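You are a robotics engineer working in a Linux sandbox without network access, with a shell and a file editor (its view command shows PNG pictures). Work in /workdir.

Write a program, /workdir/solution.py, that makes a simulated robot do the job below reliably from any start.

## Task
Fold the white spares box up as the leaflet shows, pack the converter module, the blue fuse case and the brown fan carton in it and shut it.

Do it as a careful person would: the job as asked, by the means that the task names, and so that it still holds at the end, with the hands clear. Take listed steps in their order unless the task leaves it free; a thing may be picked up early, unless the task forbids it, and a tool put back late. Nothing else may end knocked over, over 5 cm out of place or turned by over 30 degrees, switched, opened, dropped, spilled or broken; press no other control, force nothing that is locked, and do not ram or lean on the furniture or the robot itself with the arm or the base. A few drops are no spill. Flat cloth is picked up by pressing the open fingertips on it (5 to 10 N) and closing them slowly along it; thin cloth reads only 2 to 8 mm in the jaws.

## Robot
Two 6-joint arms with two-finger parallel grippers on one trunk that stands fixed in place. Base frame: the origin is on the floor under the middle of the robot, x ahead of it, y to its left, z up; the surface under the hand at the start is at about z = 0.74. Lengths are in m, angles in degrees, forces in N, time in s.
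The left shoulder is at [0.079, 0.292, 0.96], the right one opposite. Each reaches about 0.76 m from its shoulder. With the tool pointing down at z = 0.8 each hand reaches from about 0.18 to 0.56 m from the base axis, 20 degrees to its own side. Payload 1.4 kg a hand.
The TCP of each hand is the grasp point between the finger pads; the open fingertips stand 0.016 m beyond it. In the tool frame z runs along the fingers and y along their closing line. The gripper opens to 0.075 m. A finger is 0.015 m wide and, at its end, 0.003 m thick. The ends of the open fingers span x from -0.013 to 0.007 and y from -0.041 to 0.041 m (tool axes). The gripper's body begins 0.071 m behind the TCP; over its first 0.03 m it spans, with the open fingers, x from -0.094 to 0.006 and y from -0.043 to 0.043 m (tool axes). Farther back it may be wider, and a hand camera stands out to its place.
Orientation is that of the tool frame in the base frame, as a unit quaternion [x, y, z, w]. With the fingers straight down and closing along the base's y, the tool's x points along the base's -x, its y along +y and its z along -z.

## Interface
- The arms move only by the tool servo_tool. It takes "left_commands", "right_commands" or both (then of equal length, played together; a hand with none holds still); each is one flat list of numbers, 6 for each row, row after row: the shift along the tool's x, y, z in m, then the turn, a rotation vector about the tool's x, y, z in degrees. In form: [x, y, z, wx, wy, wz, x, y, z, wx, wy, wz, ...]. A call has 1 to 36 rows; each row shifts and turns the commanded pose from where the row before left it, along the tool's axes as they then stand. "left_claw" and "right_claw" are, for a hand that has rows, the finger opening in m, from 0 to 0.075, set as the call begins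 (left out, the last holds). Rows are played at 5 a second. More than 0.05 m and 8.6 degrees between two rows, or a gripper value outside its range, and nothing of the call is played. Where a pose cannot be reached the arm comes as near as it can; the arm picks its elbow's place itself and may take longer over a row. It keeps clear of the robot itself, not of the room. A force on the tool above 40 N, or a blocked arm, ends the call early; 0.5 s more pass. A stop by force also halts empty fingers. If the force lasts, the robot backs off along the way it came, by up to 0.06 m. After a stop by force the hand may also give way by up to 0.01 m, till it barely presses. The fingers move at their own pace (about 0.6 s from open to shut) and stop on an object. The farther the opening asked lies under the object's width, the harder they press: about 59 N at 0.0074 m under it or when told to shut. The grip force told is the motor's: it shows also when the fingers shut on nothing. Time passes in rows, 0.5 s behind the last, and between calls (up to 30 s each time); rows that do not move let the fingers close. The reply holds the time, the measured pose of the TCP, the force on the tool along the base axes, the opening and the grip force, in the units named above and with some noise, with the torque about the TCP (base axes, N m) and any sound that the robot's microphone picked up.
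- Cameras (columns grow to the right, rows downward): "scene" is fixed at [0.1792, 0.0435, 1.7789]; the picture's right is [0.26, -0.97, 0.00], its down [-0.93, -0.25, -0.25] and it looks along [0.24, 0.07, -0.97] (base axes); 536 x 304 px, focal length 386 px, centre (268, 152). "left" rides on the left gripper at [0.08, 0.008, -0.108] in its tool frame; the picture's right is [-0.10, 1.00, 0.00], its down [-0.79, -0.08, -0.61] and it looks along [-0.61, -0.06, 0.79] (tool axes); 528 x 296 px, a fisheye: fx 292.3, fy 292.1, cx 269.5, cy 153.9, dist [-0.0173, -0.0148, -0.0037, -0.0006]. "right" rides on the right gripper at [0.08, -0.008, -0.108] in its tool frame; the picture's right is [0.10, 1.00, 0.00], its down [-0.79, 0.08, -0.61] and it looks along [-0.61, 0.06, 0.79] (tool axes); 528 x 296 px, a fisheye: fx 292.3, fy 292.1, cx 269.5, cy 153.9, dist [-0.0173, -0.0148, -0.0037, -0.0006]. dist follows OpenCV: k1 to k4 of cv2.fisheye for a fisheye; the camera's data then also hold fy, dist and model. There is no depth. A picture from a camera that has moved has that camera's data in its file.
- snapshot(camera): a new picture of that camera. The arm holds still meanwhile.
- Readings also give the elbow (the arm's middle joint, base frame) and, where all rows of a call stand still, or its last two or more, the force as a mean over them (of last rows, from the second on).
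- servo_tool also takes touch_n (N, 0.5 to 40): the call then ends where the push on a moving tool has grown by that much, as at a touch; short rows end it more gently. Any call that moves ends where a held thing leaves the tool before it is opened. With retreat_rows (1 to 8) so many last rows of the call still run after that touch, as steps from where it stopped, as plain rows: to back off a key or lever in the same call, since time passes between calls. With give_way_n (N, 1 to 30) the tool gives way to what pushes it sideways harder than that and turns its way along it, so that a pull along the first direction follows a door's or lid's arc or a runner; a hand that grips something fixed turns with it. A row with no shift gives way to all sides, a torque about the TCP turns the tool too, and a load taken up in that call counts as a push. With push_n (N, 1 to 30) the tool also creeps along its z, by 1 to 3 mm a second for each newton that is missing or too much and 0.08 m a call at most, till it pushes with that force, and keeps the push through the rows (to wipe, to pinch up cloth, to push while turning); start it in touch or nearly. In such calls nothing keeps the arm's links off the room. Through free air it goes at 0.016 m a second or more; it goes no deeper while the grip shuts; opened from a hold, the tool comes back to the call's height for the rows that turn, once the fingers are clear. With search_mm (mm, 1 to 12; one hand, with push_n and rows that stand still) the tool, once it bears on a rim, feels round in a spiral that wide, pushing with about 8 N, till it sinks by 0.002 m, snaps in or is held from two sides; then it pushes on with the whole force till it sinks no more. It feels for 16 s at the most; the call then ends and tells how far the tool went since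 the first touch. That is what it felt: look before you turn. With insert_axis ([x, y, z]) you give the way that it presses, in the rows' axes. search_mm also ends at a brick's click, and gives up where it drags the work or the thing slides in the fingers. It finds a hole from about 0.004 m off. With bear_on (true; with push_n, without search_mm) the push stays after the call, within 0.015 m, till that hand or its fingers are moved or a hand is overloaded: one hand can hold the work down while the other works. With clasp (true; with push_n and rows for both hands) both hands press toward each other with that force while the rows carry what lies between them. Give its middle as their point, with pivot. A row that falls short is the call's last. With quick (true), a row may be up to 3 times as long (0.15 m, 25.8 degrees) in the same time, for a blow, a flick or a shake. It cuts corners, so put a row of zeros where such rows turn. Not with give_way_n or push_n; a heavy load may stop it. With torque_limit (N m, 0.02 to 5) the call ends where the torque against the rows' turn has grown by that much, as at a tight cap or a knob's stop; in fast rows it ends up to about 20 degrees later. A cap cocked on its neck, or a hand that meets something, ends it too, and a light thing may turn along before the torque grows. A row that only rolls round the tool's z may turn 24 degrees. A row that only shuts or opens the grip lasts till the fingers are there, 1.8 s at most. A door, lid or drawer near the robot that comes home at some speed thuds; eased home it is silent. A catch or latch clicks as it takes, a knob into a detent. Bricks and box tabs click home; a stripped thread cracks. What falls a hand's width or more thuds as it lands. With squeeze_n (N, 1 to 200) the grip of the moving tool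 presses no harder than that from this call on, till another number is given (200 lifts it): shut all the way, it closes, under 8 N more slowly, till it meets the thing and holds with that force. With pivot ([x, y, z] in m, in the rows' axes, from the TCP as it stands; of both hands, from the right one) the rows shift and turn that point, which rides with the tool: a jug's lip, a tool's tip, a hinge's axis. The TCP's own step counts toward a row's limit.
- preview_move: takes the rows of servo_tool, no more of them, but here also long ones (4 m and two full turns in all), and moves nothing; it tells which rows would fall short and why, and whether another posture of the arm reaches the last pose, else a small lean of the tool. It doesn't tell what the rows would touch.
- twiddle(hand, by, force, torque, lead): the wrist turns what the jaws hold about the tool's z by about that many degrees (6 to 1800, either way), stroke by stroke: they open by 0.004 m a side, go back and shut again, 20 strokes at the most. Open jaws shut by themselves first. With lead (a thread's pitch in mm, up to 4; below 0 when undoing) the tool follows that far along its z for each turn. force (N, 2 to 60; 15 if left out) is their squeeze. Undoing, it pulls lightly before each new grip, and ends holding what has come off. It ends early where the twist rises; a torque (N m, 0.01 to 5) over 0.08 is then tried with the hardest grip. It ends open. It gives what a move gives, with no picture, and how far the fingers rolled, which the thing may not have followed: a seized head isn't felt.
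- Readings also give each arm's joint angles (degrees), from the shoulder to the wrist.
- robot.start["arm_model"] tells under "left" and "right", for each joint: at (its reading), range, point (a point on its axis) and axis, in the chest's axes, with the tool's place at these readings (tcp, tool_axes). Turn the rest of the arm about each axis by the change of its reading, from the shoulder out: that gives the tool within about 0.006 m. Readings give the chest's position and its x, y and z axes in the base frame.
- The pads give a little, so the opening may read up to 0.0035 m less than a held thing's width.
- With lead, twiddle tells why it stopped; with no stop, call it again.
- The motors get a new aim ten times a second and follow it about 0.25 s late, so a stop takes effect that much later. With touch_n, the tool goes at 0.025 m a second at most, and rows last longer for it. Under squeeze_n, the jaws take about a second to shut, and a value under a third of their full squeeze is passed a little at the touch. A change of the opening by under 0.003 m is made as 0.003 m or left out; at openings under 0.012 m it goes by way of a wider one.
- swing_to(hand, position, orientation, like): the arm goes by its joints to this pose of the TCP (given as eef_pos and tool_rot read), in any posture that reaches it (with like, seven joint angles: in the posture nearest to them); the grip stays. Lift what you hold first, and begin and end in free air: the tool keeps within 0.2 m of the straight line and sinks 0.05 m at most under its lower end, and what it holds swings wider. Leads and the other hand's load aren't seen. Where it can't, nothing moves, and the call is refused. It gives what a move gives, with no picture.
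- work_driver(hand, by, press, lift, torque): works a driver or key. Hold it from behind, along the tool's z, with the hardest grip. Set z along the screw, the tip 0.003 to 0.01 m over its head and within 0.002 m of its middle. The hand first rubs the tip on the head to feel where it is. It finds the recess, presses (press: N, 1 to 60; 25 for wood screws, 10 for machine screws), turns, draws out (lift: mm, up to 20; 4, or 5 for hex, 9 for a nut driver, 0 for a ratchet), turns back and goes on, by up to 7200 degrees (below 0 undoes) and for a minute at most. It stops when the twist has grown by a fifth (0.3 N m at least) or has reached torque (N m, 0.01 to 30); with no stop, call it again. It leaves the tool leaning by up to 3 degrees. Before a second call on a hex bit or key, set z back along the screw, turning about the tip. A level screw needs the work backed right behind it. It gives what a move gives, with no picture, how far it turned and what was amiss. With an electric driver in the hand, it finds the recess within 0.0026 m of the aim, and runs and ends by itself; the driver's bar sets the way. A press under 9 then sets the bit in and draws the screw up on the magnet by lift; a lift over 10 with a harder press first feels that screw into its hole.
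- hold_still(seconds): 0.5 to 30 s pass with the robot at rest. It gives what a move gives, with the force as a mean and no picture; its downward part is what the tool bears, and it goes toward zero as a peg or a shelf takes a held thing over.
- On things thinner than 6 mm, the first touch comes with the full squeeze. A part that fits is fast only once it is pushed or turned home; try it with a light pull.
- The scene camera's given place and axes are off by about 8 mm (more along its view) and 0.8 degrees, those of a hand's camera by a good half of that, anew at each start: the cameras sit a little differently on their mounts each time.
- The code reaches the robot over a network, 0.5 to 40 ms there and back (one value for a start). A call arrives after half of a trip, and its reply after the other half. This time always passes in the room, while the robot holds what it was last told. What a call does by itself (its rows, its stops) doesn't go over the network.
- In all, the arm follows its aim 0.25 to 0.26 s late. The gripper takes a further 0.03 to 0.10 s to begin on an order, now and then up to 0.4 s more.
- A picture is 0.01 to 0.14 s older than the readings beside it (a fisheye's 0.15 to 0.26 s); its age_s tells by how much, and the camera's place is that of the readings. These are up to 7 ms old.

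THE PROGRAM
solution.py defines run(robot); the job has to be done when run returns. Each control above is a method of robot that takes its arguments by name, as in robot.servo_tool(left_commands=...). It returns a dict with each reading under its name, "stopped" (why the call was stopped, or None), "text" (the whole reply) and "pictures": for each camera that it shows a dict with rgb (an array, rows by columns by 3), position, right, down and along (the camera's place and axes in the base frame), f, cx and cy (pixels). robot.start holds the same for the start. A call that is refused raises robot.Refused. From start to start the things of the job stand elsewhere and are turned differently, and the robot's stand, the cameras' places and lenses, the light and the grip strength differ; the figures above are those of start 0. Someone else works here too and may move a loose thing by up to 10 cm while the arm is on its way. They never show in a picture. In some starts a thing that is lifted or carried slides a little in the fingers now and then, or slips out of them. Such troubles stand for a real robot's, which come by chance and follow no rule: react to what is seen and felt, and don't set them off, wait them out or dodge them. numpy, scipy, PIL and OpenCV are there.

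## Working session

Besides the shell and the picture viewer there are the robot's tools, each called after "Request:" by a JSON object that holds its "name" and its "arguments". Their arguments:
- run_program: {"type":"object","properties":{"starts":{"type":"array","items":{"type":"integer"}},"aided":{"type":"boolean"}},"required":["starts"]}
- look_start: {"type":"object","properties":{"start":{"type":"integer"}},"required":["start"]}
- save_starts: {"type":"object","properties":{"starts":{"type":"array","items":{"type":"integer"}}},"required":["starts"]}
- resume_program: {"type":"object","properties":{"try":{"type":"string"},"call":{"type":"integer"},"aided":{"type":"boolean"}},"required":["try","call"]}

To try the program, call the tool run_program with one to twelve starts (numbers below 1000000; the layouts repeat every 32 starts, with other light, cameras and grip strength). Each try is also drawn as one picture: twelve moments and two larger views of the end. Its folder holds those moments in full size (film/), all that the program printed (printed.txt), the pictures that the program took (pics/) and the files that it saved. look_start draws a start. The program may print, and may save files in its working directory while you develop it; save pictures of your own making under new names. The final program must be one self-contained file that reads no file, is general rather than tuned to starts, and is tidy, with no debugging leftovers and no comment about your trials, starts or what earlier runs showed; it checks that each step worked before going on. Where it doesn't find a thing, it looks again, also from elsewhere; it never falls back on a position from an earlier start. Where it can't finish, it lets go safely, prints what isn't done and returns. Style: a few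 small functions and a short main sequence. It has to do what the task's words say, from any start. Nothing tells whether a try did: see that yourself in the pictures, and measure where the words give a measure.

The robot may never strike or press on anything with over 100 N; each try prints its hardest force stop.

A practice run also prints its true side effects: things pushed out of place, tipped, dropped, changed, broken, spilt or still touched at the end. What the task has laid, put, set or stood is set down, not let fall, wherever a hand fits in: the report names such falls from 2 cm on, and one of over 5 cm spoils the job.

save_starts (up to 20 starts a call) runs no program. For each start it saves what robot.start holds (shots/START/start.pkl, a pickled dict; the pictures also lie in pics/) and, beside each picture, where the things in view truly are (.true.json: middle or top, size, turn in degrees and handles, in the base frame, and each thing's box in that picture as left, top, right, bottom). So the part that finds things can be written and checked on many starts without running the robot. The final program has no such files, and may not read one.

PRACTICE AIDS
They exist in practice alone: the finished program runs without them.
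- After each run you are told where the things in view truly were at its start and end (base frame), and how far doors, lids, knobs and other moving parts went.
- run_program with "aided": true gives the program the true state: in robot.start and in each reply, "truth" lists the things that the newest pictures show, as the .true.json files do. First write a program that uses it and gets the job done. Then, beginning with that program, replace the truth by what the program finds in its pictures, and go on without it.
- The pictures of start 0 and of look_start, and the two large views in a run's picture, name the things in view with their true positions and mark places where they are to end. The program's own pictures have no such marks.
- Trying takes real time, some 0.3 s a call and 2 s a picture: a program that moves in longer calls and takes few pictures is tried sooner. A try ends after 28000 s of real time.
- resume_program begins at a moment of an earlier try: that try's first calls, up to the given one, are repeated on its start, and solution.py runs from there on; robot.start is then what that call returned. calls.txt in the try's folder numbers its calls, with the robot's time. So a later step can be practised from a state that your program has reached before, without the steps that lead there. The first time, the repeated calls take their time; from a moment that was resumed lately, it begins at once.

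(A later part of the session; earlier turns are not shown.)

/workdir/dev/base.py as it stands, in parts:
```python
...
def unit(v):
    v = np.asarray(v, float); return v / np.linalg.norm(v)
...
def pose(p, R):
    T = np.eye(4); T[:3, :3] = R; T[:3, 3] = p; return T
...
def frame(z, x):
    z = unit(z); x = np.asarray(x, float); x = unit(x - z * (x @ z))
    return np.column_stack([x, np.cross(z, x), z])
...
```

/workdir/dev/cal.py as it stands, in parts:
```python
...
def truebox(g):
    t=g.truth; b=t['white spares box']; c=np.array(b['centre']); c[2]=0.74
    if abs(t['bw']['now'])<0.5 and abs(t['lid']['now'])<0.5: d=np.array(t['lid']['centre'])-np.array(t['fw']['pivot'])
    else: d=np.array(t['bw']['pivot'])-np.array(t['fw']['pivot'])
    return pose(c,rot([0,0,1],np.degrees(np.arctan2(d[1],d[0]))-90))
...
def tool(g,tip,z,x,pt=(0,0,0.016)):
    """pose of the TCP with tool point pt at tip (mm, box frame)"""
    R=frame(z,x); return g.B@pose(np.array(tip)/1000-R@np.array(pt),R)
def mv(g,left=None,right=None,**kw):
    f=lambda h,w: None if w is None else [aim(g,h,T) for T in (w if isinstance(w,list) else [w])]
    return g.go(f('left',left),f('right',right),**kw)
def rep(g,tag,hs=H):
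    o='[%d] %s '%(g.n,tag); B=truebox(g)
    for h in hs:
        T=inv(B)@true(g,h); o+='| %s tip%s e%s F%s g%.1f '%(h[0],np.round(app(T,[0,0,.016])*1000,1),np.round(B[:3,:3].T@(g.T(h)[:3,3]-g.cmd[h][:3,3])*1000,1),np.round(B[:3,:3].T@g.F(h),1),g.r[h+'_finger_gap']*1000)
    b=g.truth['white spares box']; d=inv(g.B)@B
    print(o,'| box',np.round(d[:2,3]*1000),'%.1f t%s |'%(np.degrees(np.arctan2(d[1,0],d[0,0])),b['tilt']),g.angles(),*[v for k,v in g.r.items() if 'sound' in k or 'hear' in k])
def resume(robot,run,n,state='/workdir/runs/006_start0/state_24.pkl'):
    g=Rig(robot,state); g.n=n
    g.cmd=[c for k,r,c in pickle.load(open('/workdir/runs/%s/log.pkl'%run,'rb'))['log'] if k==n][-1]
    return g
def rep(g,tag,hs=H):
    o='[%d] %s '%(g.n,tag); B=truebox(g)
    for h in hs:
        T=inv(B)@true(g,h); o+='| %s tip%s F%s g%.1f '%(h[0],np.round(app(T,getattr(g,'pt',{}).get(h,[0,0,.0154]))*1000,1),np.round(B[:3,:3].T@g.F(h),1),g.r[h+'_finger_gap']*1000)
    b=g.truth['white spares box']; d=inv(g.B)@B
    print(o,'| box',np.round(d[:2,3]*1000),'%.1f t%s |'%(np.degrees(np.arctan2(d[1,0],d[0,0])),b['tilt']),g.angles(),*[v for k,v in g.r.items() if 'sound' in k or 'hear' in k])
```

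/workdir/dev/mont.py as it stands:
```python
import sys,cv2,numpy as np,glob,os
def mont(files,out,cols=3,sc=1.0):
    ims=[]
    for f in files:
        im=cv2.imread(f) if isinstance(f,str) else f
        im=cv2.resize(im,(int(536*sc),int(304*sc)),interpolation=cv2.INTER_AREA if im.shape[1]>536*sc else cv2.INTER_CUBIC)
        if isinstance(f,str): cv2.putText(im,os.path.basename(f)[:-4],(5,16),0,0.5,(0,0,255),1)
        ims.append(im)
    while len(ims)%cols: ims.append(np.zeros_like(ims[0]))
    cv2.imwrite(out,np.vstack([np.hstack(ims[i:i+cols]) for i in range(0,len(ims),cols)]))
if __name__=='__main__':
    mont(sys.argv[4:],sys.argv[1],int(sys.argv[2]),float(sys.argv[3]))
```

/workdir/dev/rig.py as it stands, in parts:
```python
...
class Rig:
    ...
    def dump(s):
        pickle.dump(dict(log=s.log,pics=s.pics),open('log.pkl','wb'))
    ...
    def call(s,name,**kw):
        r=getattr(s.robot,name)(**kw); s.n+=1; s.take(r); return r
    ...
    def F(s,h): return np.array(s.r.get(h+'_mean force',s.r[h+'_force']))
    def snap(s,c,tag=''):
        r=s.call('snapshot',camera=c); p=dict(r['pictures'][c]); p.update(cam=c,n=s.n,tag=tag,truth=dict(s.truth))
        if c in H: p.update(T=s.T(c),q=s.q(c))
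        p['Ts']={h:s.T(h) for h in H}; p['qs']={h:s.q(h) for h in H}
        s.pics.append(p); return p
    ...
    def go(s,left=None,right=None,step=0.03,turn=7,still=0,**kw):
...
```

Request:
{"name": "resume_program", "arguments": {"try": "011_start0", "call": 41, "aided": true}}

```text
start 0: the program ran to its end; ended at 76 s after 14 calls; force stops 0; side effects: sp box is still touched; sp box left side is still touched; picture: runs/013_start0/film.png
truly, at the start (base frame, m): white spares box middle [0.415, 0.133, 0.741], turned -5.0 degrees; converter module middle [0.571, -0.081, 0.749], turned -130.0 degrees; white spares box inside top [0.415, 0.135, 0.743], turned -5.0 degrees; blue fuse case middle [0.406, -0.308, 0.749], turned -120.0 degrees; brown fan carton middle [0.434, -0.145, 0.749], turned 18.0 degrees; white spares box left side middle [0.287, 0.144, 0.741], turned to 0.0 degrees (shut 90.0, open 0.0); white spares box back wall middle [0.424, 0.241, 0.741], turned to -0.0 degrees (shut 90.0, open 0.0); white spares box left back ear middle [0.297, 0.251, 0.741], turned to 0.0 degrees (shut 90.0, open 0.0); white spares box front wall middle [0.406, 0.025, 0.741], turned to -0.0 degrees (shut 90.0, open 0.0); white spares box left front ear middle [0.278, 0.037, 0.741], turned to -0.0 degrees (shut 90.0, open 0.0); white spares box wall top middle [0.403, -0.005, 0.741], turned to -0.0 degrees (shut 90.0, open 0.0); white spares box right side middle [0.543, 0.122, 0.741], turned to 0.0 degrees (shut 90.0, open 0.0); white spares box lid middle [0.433, 0.344, 0.741], turned to 0.0 degrees (shut 90.0, open 0.0); white spares box left lid wing middle [0.317, 0.357, 0.741], turned to 0.0 degrees (shut 90.0, open 0.0);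 white spares box right back ear middle [0.552, 0.229, 0.741], turned to 0.0 degrees (shut 90.0, open 0.0); white spares box inner wall middle [0.4, -0.034, 0.741], turned to -0.0 degrees (shut 90.0, open 0.0)
truly, at the end (base frame, m): white spares box middle [0.421, 0.083, 0.741], turned -9.0 degrees; converter module middle [0.571, -0.081, 0.749], turned -130.0 degrees; white spares box inside top [0.421, 0.085, 0.743], turned -9.0 degrees; blue fuse case middle [0.406, -0.308, 0.749], turned -120.0 degrees; brown fan carton middle [0.431, -0.15, 0.749], turned 16.0 degrees; white spares box left side middle [0.296, 0.102, 0.751], turned to 21.0 degrees (shut 90.0, open 0.0); white spares box left back ear middle [0.312, 0.209, 0.751], turned to 0.2 degrees (shut 90.0, open 0.0); white spares box wall top middle [0.4, -0.053, 0.742], turned to 0.1 degrees (shut 90.0, open 0.0); white spares box front wall middle [0.405, -0.024, 0.742], turned to 0.2 degrees (shut 90.0, open 0.0); white spares box inner wall middle [0.396, -0.082, 0.742], turned to 0.1 degrees (shut 90.0, open 0.0); white spares box left front ear middle [0.28, -0.004, 0.751], turned to 0.2 degrees (shut 90.0, open 0.0); white spares box right front ear middle [0.531, -0.042, 0.742], turned to 0.1 degrees (shut 90.0, open 0.0); white spares box back wall middle [0.437, 0.191, 0.742], turned to 0.1 degrees (shut 90.0, open 0.0); white spares box left lid wing middle [0.337, 0.313, 0.742], turned to 0.0 degrees (shut 90.0, open 0.0); white spares box right side middle [0.548, 0.064, 0.742], turned to 0.1 degrees (shut 90.0, open 0.0); white spares box lid middle [0.453, 0.292, 0.742], turned to -0.1 degrees (shut 90.0, open 0.0)
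truly, parts that move: white spares box left side turns from 90 (shut) to 0 (open) degrees: 0 at the start, 0 to 21 on the way, 21 at the end; white spares box back wall turns from 90 (shut) to 0 (open) degrees: -0 at the start, -0.1 to 0.1 on the way, 0.1 at the end; white spares box left back ear turns from 90 (shut) to 0 (open) degrees: 0 at the start, 0 to 0.2 on the way, 0.2 at the end; white spares box front wall turns from 90 (shut) to 0 (open) degrees: -0 at the start, -0 to 0.3 on the way, 0.2 at the end; white spares box left front ear turns from 90 (shut) to 0 (open) degrees: -0 at the start, -0 to 0.2 on the way, 0.2 at the end; white spares box wall top turns from 90 (shut) to 0 (open) degrees: -0 at the start, -0 to 0.1 on the way, 0.1 at the end; white spares box right side turns from 90 (shut) to 0 (open) degrees: 0 at the start, 0 to 0.1 on the way, 0.1 at the end; white spares box lid turns from 90 (shut) to 0 (open) degrees: 0 at the start, -0.1 to 0.1 on the way, -0.1 at the end
[44] above | l tip[-88.7  20.6  17.9] F[-1.1  1.1  0.7] g70.4  | box [0. 0.] -0.0 t0 | sL=0.3
[45] touch | l tip[-91.6  20.7   3. ] F[-1.2  0.4  2.4] g70.4  | box [0. 0.] -0.0 t0 | sL=0.3
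[46] close | l tip[-90.3  19.4   3. ] F[ 0.3 -0.3  2.7] g64.3  | box [-1. -0.] -0.2 t0 | sL=0.3
[47] press | l tip[-91.2  18.6   1.4] F[ 0.5  0.2 15. ] g64.3  | box [-1. -0.] -0.2 t0 | sL=0.3
[48] squeeze 9.0 | l tip[-90.7  19.2   1.5] F[-0.4 -0.3 17.1] g57.3  | box [-2. -0.] -0.0 t0 | sL=0.7 ebL=0.2 fw=0.3 efL=0.2
[50] tilt 3 8.4 | l tip[-90.1  20.5   0.6] F[-3.   0.2 16.1] g57.3  | box [-2. -0.] -0.0 t0 | sL=6.3 ebL=0.2 fw=0.3 efL=0.2
[ 44.  31. 120.  29.  90. -58.] [-0.02 -0.49  0.02]
[51] tilt 8 7.4 | l tip[-89.6  21.2  -0.1] F[-3.1 -1.7 17.1] g57.0  | box [-2. -0.] -0.0 t0 | sL=11.4 ebL=0.2 fw=0.3 efL=0.2
[ 42.  34. 115.  35.  87. -59.] [ 0.07 -0.64 -0.01]
[52] tilt 13 8.9 | l tip[-91.7  22.2  -1.2] F[-3.9  1.  14.5] g52.5  | box [-1. -1.] -0.0 t0 | sL=16.2 ebL=0.2 fw=0.2 efL=0.2
[ 41.  37. 109.  42.  85. -61.] [-0.03 -0.46  0.  ]
[53] tilt 18 7.7 | l tip[-91.8  22.7  -2.3] F[-5.4  1.1 15.4] g52.2  | box [-1. -1.] -0.0 t0 | sL=21.0 ebL=0.2 fw=0.2 efL=0.2
[ 40.  40. 104.  49.  83. -63.] [-0.03 -0.46  0.03]
```

```bash
cd /workdir
cat > solution.py <<'EOF'
import sys; sys.path.insert(0,'/workdir/dev')
from cal import *
def run(robot):
    g=resume(robot,'013_start0',53)
    try: main(g)
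    finally: g.dump()
def main(g):
    g.B=truebox(g); g.strict=False
    zl=unit([0.14,0,-1]); s=np.sign(frame(zl,[0,1,0])[0,1])
    g.pt={'left':(0,0,0.0154)}
    def L(x,z,b,F=None,gap=70):
        T=tool(g,[x,20,z],[-np.sin(np.radians(b)),0,-np.cos(np.radians(b))],[0,1,0],(0,gap/2000*s,0.0154))
        return T if F is None else (T,np.array(F,float))
    for b in (26,34,42):
        mv(g,left=L(-85,3,b,[0,0,-18]),turn=4); rep(g,'tilt %d %.1f'%(b,g.r['left_grasp_force']),['left'])
    g.snap('left')
    mv(g,left=L(-85,3,42,[0,0,-10]),left_claw=0.075,still=3); rep(g,'open',['left'])
    g.call('hold_still',seconds=5); rep(g,'wait',['left'])
    mv(g,left=L(-92,3,-3,[0,0,-3]),still=1); rep(g,'down',['left'])
    for c in (60,45,30,15,0):
        mv(g,left=L(-96,3,-3,[0,0,-5],gap=c),left_claw=c/1000,still=3); rep(g,'close %.1f'%g.r['left_grasp_force'],['left'])
    g.snap('left')
    mv(g,left=L(-70,3,-3,[0,0,-3],gap=75),left_claw=.075,still=3); rep(g,'open',['left'])
    g.call('hold_still',seconds=5); rep(g,'wait',['left'])
    g.snap('left'); g.snap('scene')
EOF
```

```text
(no output)
```

Request:
{"name": "resume_program", "arguments": {"try": "013_start0", "call": 53, "aided": true}}

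```text
start 0: the program ran to its end; ended at 98 s after 17 calls; force stops 0; side effects: sp box is still touched; sp box left side is still touched; picture: runs/014_start0/film.png
truly, at the start (base frame, m): white spares box middle [0.415, 0.133, 0.741], turned -5.0 degrees; converter module middle [0.571, -0.081, 0.749], turned -130.0 degrees; white spares box inside top [0.415, 0.135, 0.743], turned -5.0 degrees; blue fuse case middle [0.406, -0.308, 0.749], turned -120.0 degrees; brown fan carton middle [0.434, -0.145, 0.749], turned 18.0 degrees; white spares box left side middle [0.287, 0.144, 0.741], turned to 0.0 degrees (shut 90.0, open 0.0); white spares box back wall middle [0.424, 0.241, 0.741], turned to -0.0 degrees (shut 90.0, open 0.0); white spares box left back ear middle [0.297, 0.251, 0.741], turned to 0.0 degrees (shut 90.0, open 0.0); white spares box front wall middle [0.406, 0.025, 0.741], turned to -0.0 degrees (shut 90.0, open 0.0); white spares box left front ear middle [0.278, 0.037, 0.741], turned to -0.0 degrees (shut 90.0, open 0.0); white spares box wall top middle [0.403, -0.005, 0.741], turned to -0.0 degrees (shut 90.0, open 0.0); white spares box right side middle [0.543, 0.122, 0.741], turned to 0.0 degrees (shut 90.0, open 0.0); white spares box lid middle [0.433, 0.344, 0.741], turned to 0.0 degrees (shut 90.0, open 0.0); white spares box left lid wing middle [0.317, 0.357, 0.741], turned to 0.0 degrees (shut 90.0, open 0.0); white spares box right back ear middle [0.552, 0.229, 0.741], turned to 0.0 degrees (shut 90.0, open 0.0); white spares box inner wall middle [0.4, -0.034, 0.741], turned to -0.0 degrees (shut 90.0, open 0.0)
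truly, at the end (base frame, m): white spares box middle [0.416, 0.08, 0.741], turned -9.0 degrees; converter module middle [0.571, -0.081, 0.749], turned -130.0 degrees; white spares box inside top [0.416, 0.081, 0.743], turned -9.0 degrees; blue fuse case middle [0.406, -0.308, 0.749], turned -120.0 degrees; brown fan carton middle [0.43, -0.154, 0.749], turned 15.0 degrees; white spares box left side middle [0.289, 0.099, 0.744], turned to 5.5 degrees (shut 90.0, open 0.0); white spares box left back ear middle [0.306, 0.205, 0.744], turned to 0.2 degrees (shut 90.0, open 0.0); white spares box wall top middle [0.395, -0.057, 0.742], turned to 0.1 degrees (shut 90.0, open 0.0); white spares box front wall middle [0.399, -0.027, 0.742], turned to 0.2 degrees (shut 90.0, open 0.0); white spares box inner wall middle [0.39, -0.086, 0.742], turned to 0.0 degrees (shut 90.0, open 0.0); white spares box left front ear middle [0.273, -0.007, 0.744], turned to 0.2 degrees (shut 90.0, open 0.0); white spares box right front ear middle [0.526, -0.046, 0.742], turned to 0.0 degrees (shut 90.0, open 0.0); white spares box back wall middle [0.432, 0.187, 0.742], turned to 0.2 degrees (shut 90.0, open 0.0); white spares box right side middle [0.542, 0.06, 0.742], turned to 0.1 degrees (shut 90.0, open 0.0); white spares box left lid wing middle [0.333, 0.31, 0.742], turned to 0.0 degrees (shut 90.0, open 0.0); white spares box lid middle [0.448, 0.288, 0.742], turned to -0.2 degrees (shut 90.0, open 0.0)
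truly, parts that move: white spares box left side turns from 90 (shut) to 0 (open) degrees: 0 at the start, 0 to 21 on the way, 5.5 at the end; white spares box back wall turns from 90 (shut) to 0 (open) degrees: -0 at the start, -0.1 to 0.2 on the way, 0.2 at the end; white spares box left back ear turns from 90 (shut) to 0 (open) degrees: 0 at the start, 0 to 0.2 on the way, 0.2 at the end; white spares box front wall turns from 90 (shut) to 0 (open) degrees: -0 at the start, -0 to 0.3 on the way, 0.2 at the end; white spares box left front ear turns from 90 (shut) to 0 (open) degrees: -0 at the start, -0 to 0.2 on the way, 0.2 at the end; white spares box wall top turns from 90 (shut) to 0 (open) degrees: -0 at the start, -0 to 0.1 on the way, 0.1 at the end; white spares box right side turns from 90 (shut) to 0 (open) degrees: 0 at the start, 0 to 0.1 on the way, 0.1 at the end; white spares box lid turns from 90 (shut) to 0 (open) degrees: 0 at the start, -0.2 to 0.1 on the way, -0.2 at the end
2.7] F[-0.2  0.6  9. ] g11.8  | box [-2. -1.] 0.2 t0 | sL=6.2 ebL=0.2 fw=0.2 efL=0.2
UNREACH left [0.324 0.118 0.778] [ 35.  64.  65.  87.  75. -73.] 0.0
STOP  ['left : row 1 (row 1: the arm would meet the other arm; short by 0.024 m and 3.0 degrees)']
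[56] tilt 42 0.1 | l tip[-103.5   20.6   -0.2] F[-1.2  0.7  9.3] g0.0  | box [-3. -2.] 0.2 t0 | sL=6.2 ebL=0.2 fw=0.2 efL=0.2
UNREACH left [0.324 0.118 0.778] [ 35.  64.  65.  87.  75. -73.] 0.0
STOP  ['left : row 1 (row 1: the arm would meet the other arm; short by 0.013 m and 6.0 degrees)']
[58] open | l tip[-133.7   21.7   18.9] F[-3.2 -0.4 15.5] g73.9  | box [-2. -2.] 0.2 t0 | sL=6.0 ebL=0.2 fw=0.3 efL=0.2
[59] wait | l tip[-133.6   21.4   18.8] F[-3.8 -0.6 15.4] g73.9  | box [-2. -2.] 0.0 t0 | sL=6.0 ebL=0.2 fw=0.3 efL=0.2
STOP  ['left : row 2 (row 2: the arm would meet the other arm; short by 0.003 m and 7.0 degrees)']
[60] down | l tip[-134.7   20.9   16. ] F[-3.1 -2.2 19.3] g73.9  | box [-2. -2.] 0.0 t0 | sL=6.0 ebL=0.2 fw=0.3 efL=0.2
STOP  ['left : row 1 (row 1: the arm would meet the other arm; short by 0.005 m and 7.0 degrees)']
[61] close 0.1 | l tip[-129.8   21.5   12.7] F[-2.9 -1.8 17.9] g61.4  | box [-2. -2.] 0.2 t0 | sL=6.0 ebL=0.2 fw=0.3 efL=0.2
STOP  ['left : row 1 (row 1: the arm would meet the other arm; short by 0.003 m and 6.0 degrees)']
[62] close 0.1 | l tip[-123.1   21.1    9.1] F[-4.5 -0.6 16.2] g46.1  | box [-3. -2.] 0.0 t0 | sL=6.0 ebL=0.2 fw=0.3 efL=0.2
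STOP  ['left : row 1 (row 1: the arm would meet the other arm; short by 0.002 m and 6.0 degrees)']
[63] close 0.0 | l tip[-117.    21.5    5.7] F[-5.6 -1.  15.3] g31.0  | box [-4. -4.] 0.0 t0 | sL=6.0 ebL=0.2 fw=0.3 efL=0.2
STOP  ['left : row 1 (row 1: the arm would meet the other arm; short by 0.002 m and 6.0 degrees)']
[64] close 0.1 | l tip[-110.9   21.     2.9] F[-4.1  1.5 14.4] g16.6  | box [-4. -4.] 0.0 t0 | sL=6.0 ebL=0.2 fw=0.2 efL=0.2
STOP  ['left : row 1 (row 1: the arm would meet the other arm; short by 0.002 m and 6.0 degrees)']
[65] close 45.3 | l tip[-102.    19.6   -0. ] F[ 1.2 -1.4 14.9] g0.0  | box [-6. -4.] -0.2 t0 | sL=6.0 ebL=0.2 fw=0.2 efL=0.2
STOP  ['left : row 1 (row 1: the arm would meet the other arm; short by 0.003 m and 5.0 degrees)']
[67] open | l tip[-135.    20.4   16.2] F[-2.3 -2.5 19.1] g73.9  | box [-4. -4.] -0.2 t0 | sL=5.5 bw=0.2 ebL=0.2 fw=0.2 efL=0.2 lid=-0.2
[68] wait | l tip[-134.9   20.6   16.1] F[-3.7 -2.  19.6] g73.9  | box [-4. -4.] -0.2 t0 | sL=5.5 bw=0.2 ebL=0.2 fw=0.2 efL=0.2 lid=-0.2
```

```bash
cd /workdir; head -5 runs/014_start0/printed.txt; ls runs/014_start0/pics runs/014_start0/film; python3 dev/mont.py v/m.png 2 1.5 runs/014_start0/pics/*scene.png runs/013_start0/pics/*left.png
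```

```text
[54] tilt 26 0.1 | l tip[-116.6   22.8    6.4] F[-5.6  1.2 12.7] g29.4  | box [ 0. -1.] -0.0 t0 | sL=6.2 ebL=0.2 fw=0.2 efL=0.2
STOP  ['left : row 1 (row 1: the arm would meet the other arm; short by 0.008 m and 2.0 degrees)']
[55] tilt 34 0.0 | l tip[-109.    21.9    2.7] F[-0.2  0.6  9. ] g11.8  | box [-2. -1.] 0.2 t0 | sL=6.2 ebL=0.2 fw=0.2 efL=0.2
UNREACH left [0.324 0.118 0.778] [ 35.  64.  65.  87.  75. -73.] 0.0
STOP  ['left : row 1 (row 1: the arm would meet the other arm; short by 0.024 m and 3.0 degrees)']
runs/014_start0/film:
00_57s.png
01_62s.png
02_62s.png
03_73s.png
04_78s.png
05_86s.png
06_86s.png
07_92s.png
08_98s.png
09_98s.png
10_98s.png
11_98s.png

runs/014_start0/pics:
074_left.json
074_left.png
085_left.json
085_left.png
089_left.json
089_left.png
090_scene.json
090_scene.png
```

View /workdir/runs/014_start0/film.png

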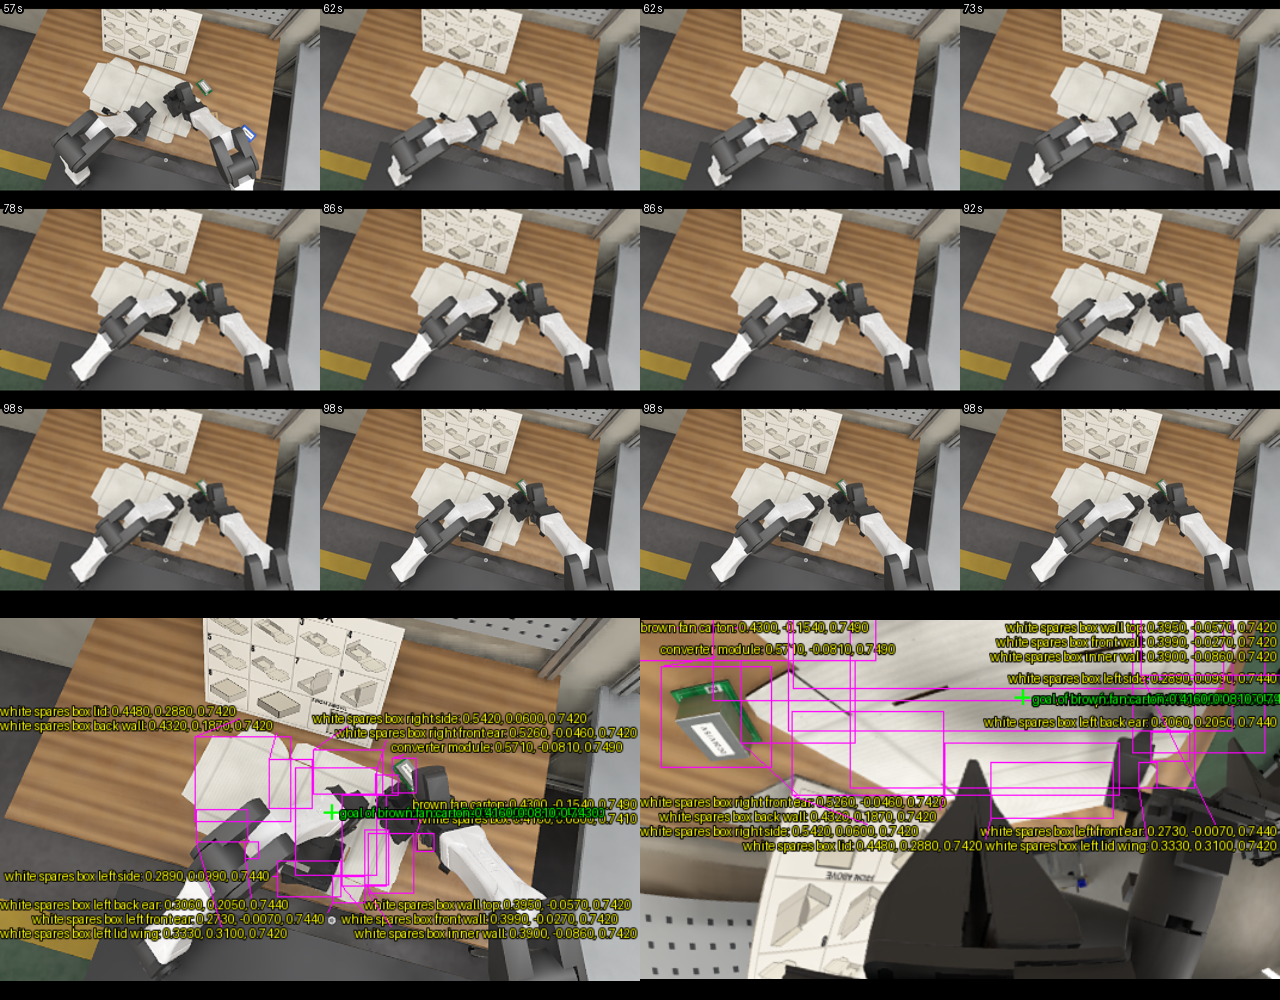

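```bash
cd /workdir; cat > solution.py <<'EOF'
import sys; sys.path.insert(0,'/workdir/dev')
from cal import *
def run(robot):
    g=resume(robot,'013_start0',53)
    try: main(g)
    finally: g.dump()
def main(g):
    g.B=truebox(g); g.strict=False
    g.go(right=pose([.3,-.35,1.0],DOWN))
    zl=unit([0.14,0,-1]); s=np.sign(frame(zl,[0,1,0])[0,1])
    g.pt={'left':(0,0,0.0154)}
    def L(x,z,b,F=None,gap=70):
        T=tool(g,[x,20,z],[-np.sin(np.radians(b)),0,-np.cos(np.radians(b))],[0,1,0],(0,gap/2000*s,0.0154))
        return T if F is None else (T,np.array(F,float))
    sL=lambda: g.truth['sL']['now']
    for i in range(5):
        mv(g,left=g.last if i else L(-91,3,18,[0,0,-18]),left_claw=0.075,still=2); a0=sL()
        mv(g,left=L(-92,12,0,gap=75),still=0); g.B=truebox(g)
        w=9.5+53.5*np.cos(np.radians(sL()))
        mv(g,left=L(-92,3,-2,[0,0,-3],gap=w+2),left_claw=(w+2)/1000,still=2)
        mv(g,left=L(-92,3,-2,[0,0,-18],gap=w))
        mv(g,left=L(-92,3,-2,[0,0,-18],gap=w),left_claw=0,squeeze_n=10,still=4); a1=sL(); g1=g.r['left_finger_gap']
        o=[]
        for b in (10,20,28):
            g.last=L(-92,3,b,[0,0,-18],gap=w); mv(g,left=g.last,turn=5); o.append((sL(),round(g.r['left_finger_gap']*1000)))
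        print(g.n,'rest',a0,'squeezed',a1,g1,o)
        if a1>70: break
    for b in (0,15,30):
        mv(g,left=L(-95,3,b,[0,0,-10],gap=3),left_claw=0,squeeze_n=30,still=3); a=sL()
        mv(g,left=[L(-92,3,0,[0,0,-4],gap=40)],left_claw=.04,still=3); print(g.n,'top',a,'rest',sL())
    g.call('hold_still',seconds=10); rep(g,'wait',['left'])
    g.snap('left')
EOF
```

```text
(no output)
```

Request:
{"name": "resume_program", "arguments": {"try": "013_start0", "call": 53, "aided": true}}

```text
start 0: the program ran to its end; ended at 172 s after 49 calls; force stops 0; side effects: sp box left side is still touched; picture: runs/015_start0/film.png
truly, at the start (base frame, m): white spares box middle [0.415, 0.133, 0.741], turned -5.0 degrees; converter module middle [0.571, -0.081, 0.749], turned -130.0 degrees; white spares box inside top [0.415, 0.135, 0.743], turned -5.0 degrees; blue fuse case middle [0.406, -0.308, 0.749], turned -120.0 degrees; brown fan carton middle [0.434, -0.145, 0.749], turned 18.0 degrees; white spares box left side middle [0.287, 0.144, 0.741], turned to 0.0 degrees (shut 90.0, open 0.0); white spares box back wall middle [0.424, 0.241, 0.741], turned to -0.0 degrees (shut 90.0, open 0.0); white spares box left back ear middle [0.297, 0.251, 0.741], turned to 0.0 degrees (shut 90.0, open 0.0); white spares box front wall middle [0.406, 0.025, 0.741], turned to -0.0 degrees (shut 90.0, open 0.0); white spares box left front ear middle [0.278, 0.037, 0.741], turned to -0.0 degrees (shut 90.0, open 0.0); white spares box wall top middle [0.403, -0.005, 0.741], turned to -0.0 degrees (shut 90.0, open 0.0); white spares box right side middle [0.543, 0.122, 0.741], turned to 0.0 degrees (shut 90.0, open 0.0); white spares box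 lid middle [0.433, 0.344, 0.741], turned to 0.0 degrees (shut 90.0, open 0.0); white spares box left lid wing middle [0.317, 0.357, 0.741], turned to 0.0 degrees (shut 90.0, open 0.0); white spares box right back ear middle [0.552, 0.229, 0.741], turned to 0.0 degrees (shut 90.0, open 0.0); white spares box inner wall middle [0.4, -0.034, 0.741], turned to -0.0 degrees (shut 90.0, open 0.0)
truly, at the end (base frame, m): white spares box middle [0.458, 0.078, 0.742], turned -6.0 degrees; converter module middle [0.601, -0.094, 0.749], turned -132.0 degrees; white spares box inside top [0.458, 0.08, 0.744], turned -6.0 degrees; blue fuse case middle [0.406, -0.308, 0.749], turned -120.0 degrees; brown fan carton middle [0.431, -0.151, 0.749], turned 15.0 degrees; white spares box left side middle [0.33, 0.093, 0.744], turned to 6.4 degrees (shut 90.0, open 0.0); white spares box left back ear middle [0.343, 0.2, 0.744], turned to 0.2 degrees (shut 90.0, open 0.0); white spares box left front ear middle [0.319, -0.014, 0.744], turned to 0.1 degrees (shut 90.0, open 0.0); white spares box back wall middle [0.47, 0.186, 0.742], turned to 0.1 degrees (shut 90.0, open 0.0); white spares box left lid wing middle [0.365, 0.305, 0.742], turned to 0.2 degrees (shut 90.0, open 0.0); white spares box front wall middle [0.446, -0.029, 0.742], turned to 0.3 degrees (shut 90.0, open 0.0); white spares box wall top middle [0.442, -0.059, 0.742], turned to 0.0 degrees (shut 90.0, open 0.0); white spares box lid middle [0.481, 0.288, 0.742], turned to -0.1 degrees (shut 90.0, open 0.0); white spares box inner wall middle [0.439, -0.088, 0.743], turned to 0.1 degrees (shut 90.0, open 0.0); white spares box right side middle [0.585, 0.064, 0.743], turned to 0.1 degrees (shut 90.0, open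 0.0); white spares box right back ear middle [0.597, 0.171, 0.743], turned to 0.0 degrees (shut 90.0, open 0.0)
truly, parts that move: white spares box left side turns from 90 (shut) to 0 (open) degrees: 0 at the start, 0 to 55.3 on the way, 6.4 at the end; white spares box back wall turns from 90 (shut) to 0 (open) degrees: -0 at the start, -0 to 0.2 on the way, 0.1 at the end; white spares box left back ear turns from 90 (shut) to 0 (open) degrees: 0 at the start, 0 to 0.2 on the way, 0.2 at the end; white spares box front wall turns from 90 (shut) to 0 (open) degrees: -0 at the start, -0 to 0.4 on the way, 0.3 at the end; white spares box left front ear turns from 90 (shut) to 0 (open) degrees: -0 at the start, -0 to 0.2 on the way, 0.1 at the end; white spares box wall top turns from 90 (shut) to 0 (open) degrees: -0 at the start, -0 to 0.1 on the way, 0 at the end; white spares box right side turns from 90 (shut) to 0 (open) degrees: 0 at the start, 0 to 0.1 on the way, 0.1 at the end; white spares box lid turns from 90 (shut) to 0 (open) degrees: 0 at the start, -0.2 to 0 on the way, -0.1 at the end
62 rest 5.9 squeezed 5.8 0.0614 [(18.8, 53), (23.8, 50), (32.0, 50)]
70 rest 9.5 squeezed 9.4 0.0605 [(21.6, 50), (31.4, 49), (39.6, 49)]
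78 rest 14.6 squeezed 14.6 0.0579 [(26.3, 49), (37.4, 46), (45.8, 45)]
86 rest 18.6 squeezed 19.1 0.0531 [(31.0, 50), (41.6, 47), (49.8, 47)]
94 rest 19.8 squeezed 19.7 0.0582 [(32.4, 48), (42.9, 46), (50.8, 46)]
96 top 36.6 rest 23.9
98 top 46.4 rest 17.6
100 top 55.3 rest 6.4
[101] wait | l tip[-134.6   19.2    3.4] F[ 1.4 -1.1  4. ] g40.6  | box [27.  1.] 2.2 t0 | sL=6.4 ebL=0.2 fw=0.3 wL=0.2
```

```bash
cd /workdir; cat > solution.py <<'EOF'
import sys; sys.path.insert(0,'/workdir/dev')
from cal import *
def run(robot):
    g=resume(robot,'015_start0',94)
    try: main(g)
    finally: g.dump()
def arc(a,r,off=3.3,y=50):
    a=np.radians(a); return [-101.5-r*np.cos(a)-off*np.sin(a),y,1.5+r*np.sin(a)-off*np.cos(a)]
def main(g):
    g.B=truebox(g); g.strict=False; sL=lambda: g.truth['sL']['now']
    g.go(left=g.cmd['left'],left_claw=.075,still=2); print('rest',sL())
    Lz=lambda b:[np.sin(np.radians(b)),0,-np.cos(np.radians(b))]
    mv(g,left=[tool(g,[-125,20,60],Lz(-20),[0,1,0]),tool(g,[-170,50,60],Lz(15),[0,1,0])]); g.snap('scene'); g.B=truebox(g)
    R=lambda z:tool(g,[-20,-68,z],[.1,.7,-1],[0,-1,0])
    mv(g,right=[R(60),R(10),(R(3),np.array([0,0,-12.]))],right_claw=0,squeeze_n=200)
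    L=lambda p,b:tool(g,p,Lz(b),[0,1,0],(0,0,.0154))
    mv(g,left=[L([-170,50,60],15),L([-170,50,5],25)],left_claw=0,still=1); rep(g,'ready')
    mv(g,left=[L([-150,50,6],25)]+[L(arc(a,40),25) for a in (25,35,45,60)]+[L(arc(75,38),12)],step=0.01,still=1); rep(g,'75',['left'])
    for top in (90,105,120,135,150,165):
        mv(g,left=[L(arc(a,38),5 if a<100 else -5) for a in range(75,top+1,15)],step=0.01,still=1); a=sL(); F=g.B[:3,:3].T@g.F('left')
        mv(g,left=[L(arc(a,38),5 if a<100 else -5) for a in range(top,74,-15)]+[L([-160,50,30],15)],step=0.02,still=1); b=sL()
        g.call('hold_still',seconds=5); print(g.n,'top',a,np.round(F,1),'rest',b,sL())
    g.call('hold_still',seconds=30); rep(g,'wait',['left'])
    g.call('hold_still',seconds=30); rep(g,'wait',['left'])
    g.snap('left')
EOF
```

```text
(no output)
```

Request:
{"name": "resume_program", "arguments": {"try": "015_start0", "call": 94, "aided": true}}

```text
start 0: the program ran to its end; ended at 273 s after 27 calls; force stops 1, the hardest at 40 N; side effects: sp box front is still touched; picture: runs/016_start0/film.png
truly, at the start (base frame, m): white spares box middle [0.415, 0.133, 0.741], turned -5.0 degrees; converter module middle [0.571, -0.081, 0.749], turned -130.0 degrees; white spares box inside top [0.415, 0.135, 0.743], turned -5.0 degrees; blue fuse case middle [0.406, -0.308, 0.749], turned -120.0 degrees; brown fan carton middle [0.434, -0.145, 0.749], turned 18.0 degrees; white spares box left side middle [0.287, 0.144, 0.741], turned to 0.0 degrees (shut 90.0, open 0.0); white spares box back wall middle [0.424, 0.241, 0.741], turned to -0.0 degrees (shut 90.0, open 0.0); white spares box left back ear middle [0.297, 0.251, 0.741], turned to 0.0 degrees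 (shut 90.0, open 0.0); white spares box front wall middle [0.406, 0.025, 0.741], turned to -0.0 degrees (shut 90.0, open 0.0); white spares box left front ear middle [0.278, 0.037, 0.741], turned to -0.0 degrees (shut 90.0, open 0.0); white spares box wall top middle [0.403, -0.005, 0.741], turned to -0.0 degrees (shut 90.0, open 0.0); white spares box right side middle [0.543, 0.122, 0.741], turned to 0.0 degrees (shut 90.0, open 0.0); white spares box lid middle [0.433, 0.344, 0.741], turned to 0.0 degrees (shut 90.0, open 0.0); white spares box left lid wing middle [0.317, 0.357, 0.741], turned to 0.0 degrees (shut 90.0, open 0.0); white spares box right back ear middle [0.552, 0.229, 0.741], turned to 0.0 degrees (shut 90.0, open 0.0); white spares box inner wall middle [0.4, -0.034, 0.741], turned to -0.0 degrees (shut 90.0, open 0.0)
truly, at the end (base frame, m): white spares box middle [0.436, 0.082, 0.742], turned -8.0 degrees; converter module middle [0.578, -0.085, 0.749], turned -125.0 degrees; white spares box inside top [0.436, 0.083, 0.743], turned -8.0 degrees; blue fuse case middle [0.406, -0.308, 0.749], turned -120.0 degrees; brown fan carton middle [0.431, -0.151, 0.749], turned 15.0 degrees; white spares box front wall middle [0.42, -0.026, 0.741], turned to 0.0 degrees (shut 90.0, open 0.0); white spares box wall top middle [0.416, -0.055, 0.742], turned to 0.1 degrees (shut 90.0, open 0.0); white spares box left side middle [0.311, 0.1, 0.751], turned to 20.5 degrees (shut 90.0, open 0.0); white spares box left back ear middle [0.327, 0.206, 0.751], turned to 0.1 degrees (shut 90.0, open 0.0); white spares box inner wall middle [0.411, -0.084, 0.742], turned to 0.1 degrees (shut 90.0, open 0.0); white spares box left front ear middle [0.295, -0.006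, 0.751], turned to 0.1 degrees (shut 90.0, open 0.0); white spares box back wall middle [0.452, 0.189, 0.742], turned to -0.0 degrees (shut 90.0, open 0.0); white spares box right front ear middle [0.547, -0.044, 0.742], turned to 0.3 degrees (shut 90.0, open 0.0); white spares box left lid wing middle [0.351, 0.311, 0.742], turned to 0.1 degrees (shut 90.0, open 0.0); white spares box right side middle [0.563, 0.063, 0.742], turned to 0.0 degrees (shut 90.0, open 0.0); white spares box lid middle [0.467, 0.291, 0.741], turned to 0.0 degrees (shut 90.0, open 0.0)
truly, parts that move: white spares box left side turns from 90 (shut) to 0 (open) degrees: 0 at the start, 0 to 50.8 on the way, 20.5 at the end; white spares box back wall turns from 90 (shut) to 0 (open) degrees: -0 at the start, -0.2 to 0.2 on the way, -0 at the end; white spares box left back ear turns from 90 (shut) to 0 (open) degrees: 0 at the start, 0 to 0.2 on the way, 0.1 at the end; white spares box front wall turns from 90 (shut) to 0 (open) degrees: -0 at the start, -0 to 0.4 on the way, 0 at the end; white spares box left front ear turns from 90 (shut) to 0 (open) degrees: -0 at the start, -0 to 0.2 on the way, 0.1 at the end; white spares box wall top turns from 90 (shut) to 0 (open) degrees: -0 at the start, -0 to 0.2 on the way, 0.1 at the end; white spares box right side turns from 90 (shut) to 0 (open) degrees: 0 at the start, 0 to 0.1 on the way, 0 at the end; white spares box lid turns from 90 (shut) to 0 (open) degrees: 0 at the start, -0.2 to 0.1 on the way, 0 at the end
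rest 20.9
[99] ready | l tip[-171.6   50.5   14.7] F[-7.9 -0.3 19.8] g56.6 | r tip[-26.4 -78.5   0.1] F[-2.  -2.  13.9] g0.0  | box [0. 0.] -0.0 t0 | sL=20.9 bw=-0.2 ebL=0.2 wt=0.2 efR=0.3
STOP stopped in row 2 (left hand): the force on the tool passed its limit at 40 N (the readings []
[100] 75 | l tip[-174.4   49.5   13.6] F[-1.1 -1.1  1.4] g50.6  | box [1. 1.] 0.2 t0 | sL=20.9 ebL=0.2 wt=0.2 efR=0.3
103 top 20.6 [0.4 1.1 0.3] rest 20.6 20.6
STOP  ['left : row 9 (row 9: the arm would meet the other arm; short by 0.007 m and 5.0 degrees)']
STOP  ['left : row 1 (row 1: the arm would meet the other arm; short by 0.006 m and 6.0 degrees)']
106 top 20.6 [-3.7  1.1  0.2] rest 20.6 20.5
STOP  ['left : row 6 (row 6: the arm would meet the other arm; short by 0.007 m and 5.0 degrees)']
STOP  ['left : row 1 (row 1: the arm would meet the other arm; short by 0.018 m and 5.0 degrees)']
109 top 20.5 [-1.6  0.1 -0.2] rest 20.5 20.5
STOP  ['left : row 6 (row 6: the arm would meet the other arm; short by 0.006 m and 5.0 degrees)']
STOP  ['left : row 1 (row 1: the arm would meet the other arm; short by 0.014 m and 2.0 degrees)']
112 top 20.5 [-1.1  0.3  0.3] rest 20.5 20.5
STOP  ['left : row 6 (row 6: the arm would meet the other arm; short by 0.007 m and 5.0 degrees)']
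STOP  ['left : row 1 (row 1: the arm would meet the other arm; short by 0.018 m and 2.0 degrees)']
115 top 20.5 [-3.3  1.9  0.1] rest 20.5 20.5
STOP  ['left : row 6 (row 6: the arm would meet the other arm; short by 0.007 m and 5.0 degrees)']
STOP  ['left : row 1 (row 1: the arm would meet the other arm; short by 0.014 m and 2.0 degrees)']
118 top 20.5 [-2.3  1.2  0.7] rest 20.5 20.5
[119] wait | l tip[-100.5   47.7   39.4] F[-0.6  0.2  0.2] g50.6  | box [2. 2.] -0.0 t0 | sL=20.5 ebL=0.2 wt=0.2 efR=0.3
[120] wait | l tip[-100.5   47.8   39.3] F[-0.5  0.1  0.1] g50.6  | box [2. 2.] -0.0 t0 | sL=20.5 efR=0.3
```

```bash
cd /workdir; python3 - <<'EOF'
s=open('solution.py').read()
s=s.replace("[-20,-68,z],[.1,.7,-1]","[30,-68,z],[.15,.7,-1]").replace("y=50","y=62").replace("g.snap('scene'); g.B","g.go(left=g.cmd['left'],left_claw=0,squeeze_n=200,still=2); g.snap('scene'); g.B").replace(",50,",",62,").replace("g.strict=False","g.strict=True")
s=s.replace("Lz=lambda b:[np.sin(np.radians(b)),0,","Lz=lambda b:[np.sin(np.radians(b)),-0.3,")
open('solution.py','w').write(s)
EOF
```

```text
(no output)
```

Request:
{"name": "resume_program", "arguments": {"try": "015_start0", "call": 94, "aided": true}}

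```text
start 0: the program ran to its end; ended at 290 s after 28 calls; force stops 0; side effects: sp box front is still touched; picture: runs/017_start0/film.png
truly, at the start (base frame, m): white spares box middle [0.415, 0.133, 0.741], turned -5.0 degrees; converter module middle [0.571, -0.081, 0.749], turned -130.0 degrees; white spares box inside top [0.415, 0.135, 0.743], turned -5.0 degrees; blue fuse case middle [0.406, -0.308, 0.749], turned -120.0 degrees; brown fan carton middle [0.434, -0.145, 0.749], turned 18.0 degrees; white spares box left side middle [0.287, 0.144, 0.741], turned to 0.0 degrees (shut 90.0, open 0.0); white spares box back wall middle [0.424, 0.241, 0.741], turned to -0.0 degrees (shut 90.0, open 0.0); white spares box left back ear middle [0.297, 0.251, 0.741], turned to 0.0 degrees (shut 90.0, open 0.0); white spares box front wall middle [0.406, 0.025, 0.741], turned to -0.0 degrees (shut 90.0, open 0.0); white spares box left front ear middle [0.278, 0.037, 0.741], turned to -0.0 degrees (shut 90.0, open 0.0); white spares box wall top middle [0.403, -0.005, 0.741], turned to -0.0 degrees (shut 90.0, open 0.0); white spares box right side middle [0.543, 0.122, 0.741], turned to 0.0 degrees (shut 90.0, open 0.0); white spares box lid middle [0.433, 0.344, 0.741], turned to 0.0 degrees (shut 90.0, open 0.0); white spares box left lid wing middle [0.317, 0.357, 0.741], turned to 0.0 degrees (shut 90.0, open 0.0); white spares box right back ear middle [0.552, 0.229, 0.741], turned to 0.0 degrees (shut 90.0, open 0.0); white spares box inner wall middle [0.4, -0.034, 0.741], turned to -0.0 degrees (shut 90.0, open 0.0)
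truly, at the end (base frame, m): white spares box middle [0.439, 0.082, 0.743], turned -10.0 degrees; converter module middle [0.578, -0.085, 0.749], turned -126.0 degrees; white spares box inside top [0.439, 0.083, 0.744], turned -10.0 degrees; blue fuse case middle [0.406, -0.308, 0.749], turned -120.0 degrees; brown fan carton middle [0.431, -0.151, 0.749], turned 15.0 degrees; white spares box front wall middle [0.42, -0.025, 0.742], turned to 1.2 degrees (shut 90.0, open 0.0); white spares box wall top middle [0.415, -0.054, 0.742], turned to 0.0 degrees (shut 90.0, open 0.0); white spares box left back ear middle [0.334, 0.209, 0.755], turned to 0.1 degrees (shut 90.0, open 0.0); white spares box inner wall middle [0.41, -0.083, 0.742], turned to 0.0 degrees (shut 90.0, open 0.0); white spares box left side middle [0.315, 0.104, 0.753], turned to 22.1 degrees (shut 90.0, open 0.0); white spares box right front ear middle [0.546, -0.046, 0.742], turned to 1.2 degrees (shut 90.0, open 0.0); white spares box right side middle [0.565, 0.06, 0.743], turned to 0.0 degrees (shut 90.0, open 0.0); white spares box left front ear middle [0.296, -0.002, 0.751], turned to 0.7 degrees (shut 90.0, open 0.0); white spares box left lid wing middle [0.361, 0.313, 0.749], turned to 0.0 degrees (shut 90.0, open 0.0); white spares box back wall middle [0.458, 0.188, 0.745], turned to 0.7 degrees (shut 90.0, open 0.0); white spares box right back ear middle [0.584, 0.165, 0.745], turned to 0.2 degrees (shut 90.0, open 0.0)
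truly, parts that move: white spares box left side turns from 90 (shut) to 0 (open) degrees: 0 at the start, 0 to 50.8 on the way, 22.1 at the end; white spares box back wall turns from 90 (shut) to 0 (open) degrees: -0 at the start, -1.5 to 0.7 on the way, 0.7 at the end; white spares box left back ear turns from 90 (shut) to 0 (open) degrees: 0 at the start, 0 to 0.2 on the way, 0.1 at the end; white spares box front wall turns from 90 (shut) to 0 (open) degrees: -0 at the start, -0 to 3.1 on the way, 1.2 at the end; white spares box left front ear turns from 90 (shut) to 0 (open) degrees: -0 at the start, -0 to 0.8 on the way, 0.7 at the end; white spares box wall top turns from 90 (shut) to 0 (open) degrees: -0 at the start, -0 to -0 on the way, 0 at the end; white spares box right side turns from 90 (shut) to 0 (open) degrees: 0 at the start, 0 to 0.1 on the way, 0 at the end; white spares box lid turns from 90 (shut) to 0 (open) degrees: 0 at the start, -0.5 to 0.5 on the way, 0.5 at the end
rest 20.9
[100] ready | l tip[-167.2   61.3    5.8] F[-1.2  0.   0.8] g0.0 | r tip[ 22.1 -77.2  -1.5] F[-1.  -2.1 12.7] g0.0  | box [0. 0.] 0.0 t0 | sL=20.9 bw=-0.2 ebL=0.2 efR=0.3
[101] 75 | l tip[-144.    63.4   29.9] F[-3.1  1.2 -1.2] g0.0  | box [4. 2.] -1.6 t3 | sL=37.2 bw=-1.5 ebL=0.2 fw=2.9 efL=0.5 lid=-0.4 efR=2.8
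104 top 40.8 [-4.3  0.8 -0.7] rest 22.2 22.2
107 top 22.2 [-2.   1.3 -0.7] rest 22.2 22.2
110 top 22.2 [-2.3  0.2  0.3] rest 22.2 22.2
113 top 22.2 [-1.   0.5  0.9] rest 22.2 22.2
116 top 22.2 [-0.5 -0.1 -0.7] rest 22.2 22.2
119 top 22.2 [-0.6  0.7  0.2] rest 22.2 22.2
[120] wait | l tip[-165.    54.9   32.4] F[ 0.5  0.1 -0. ] g0.0  | box [5. 3.] -1.6 t1 | sL=22.1 bw=0.7 fw=1.3 efL=0.7 ebR=0.2 efR=1.3
[121] wait | l tip[-165.1   54.9   32.2] F[ 0.3  0.  -0. ] g0.0  | box [5. 3.] -1.6 t1 | sL=22.1 bw=0.7 fw=1.2 efL=0.7 ebR=0.2 efR=1.2
```

```bash
cd /workdir
cat > solution.py <<'EOF'
import sys; sys.path.insert(0,'/workdir/dev')
from cal import *
def run(robot):
    g=Rig(robot)
    def rows(h,Ts):
        cur=g.cmd[h]; o=[]
        for T in Ts:
            D=inv(cur)@T; o+=list(D[:3,3])+list(np.degrees(Rot.from_matrix(D[:3,:3]).as_rotvec())); cur=T
        return [float(x) for x in o]
    ys=np.linspace(.15,.0,16)
    t=time.time()
    r=robot.preview_move(left_commands=rows('left',[pose([.38,y,.8],DOWN) for y in ys]),right_commands=rows('right',[pose([.38,-y,.8],DOWN) for y in ys]))
    print(time.time()-t,{k:v for k,v in r.items() if k!='truth'})
EOF
```

```text
(no output)
```

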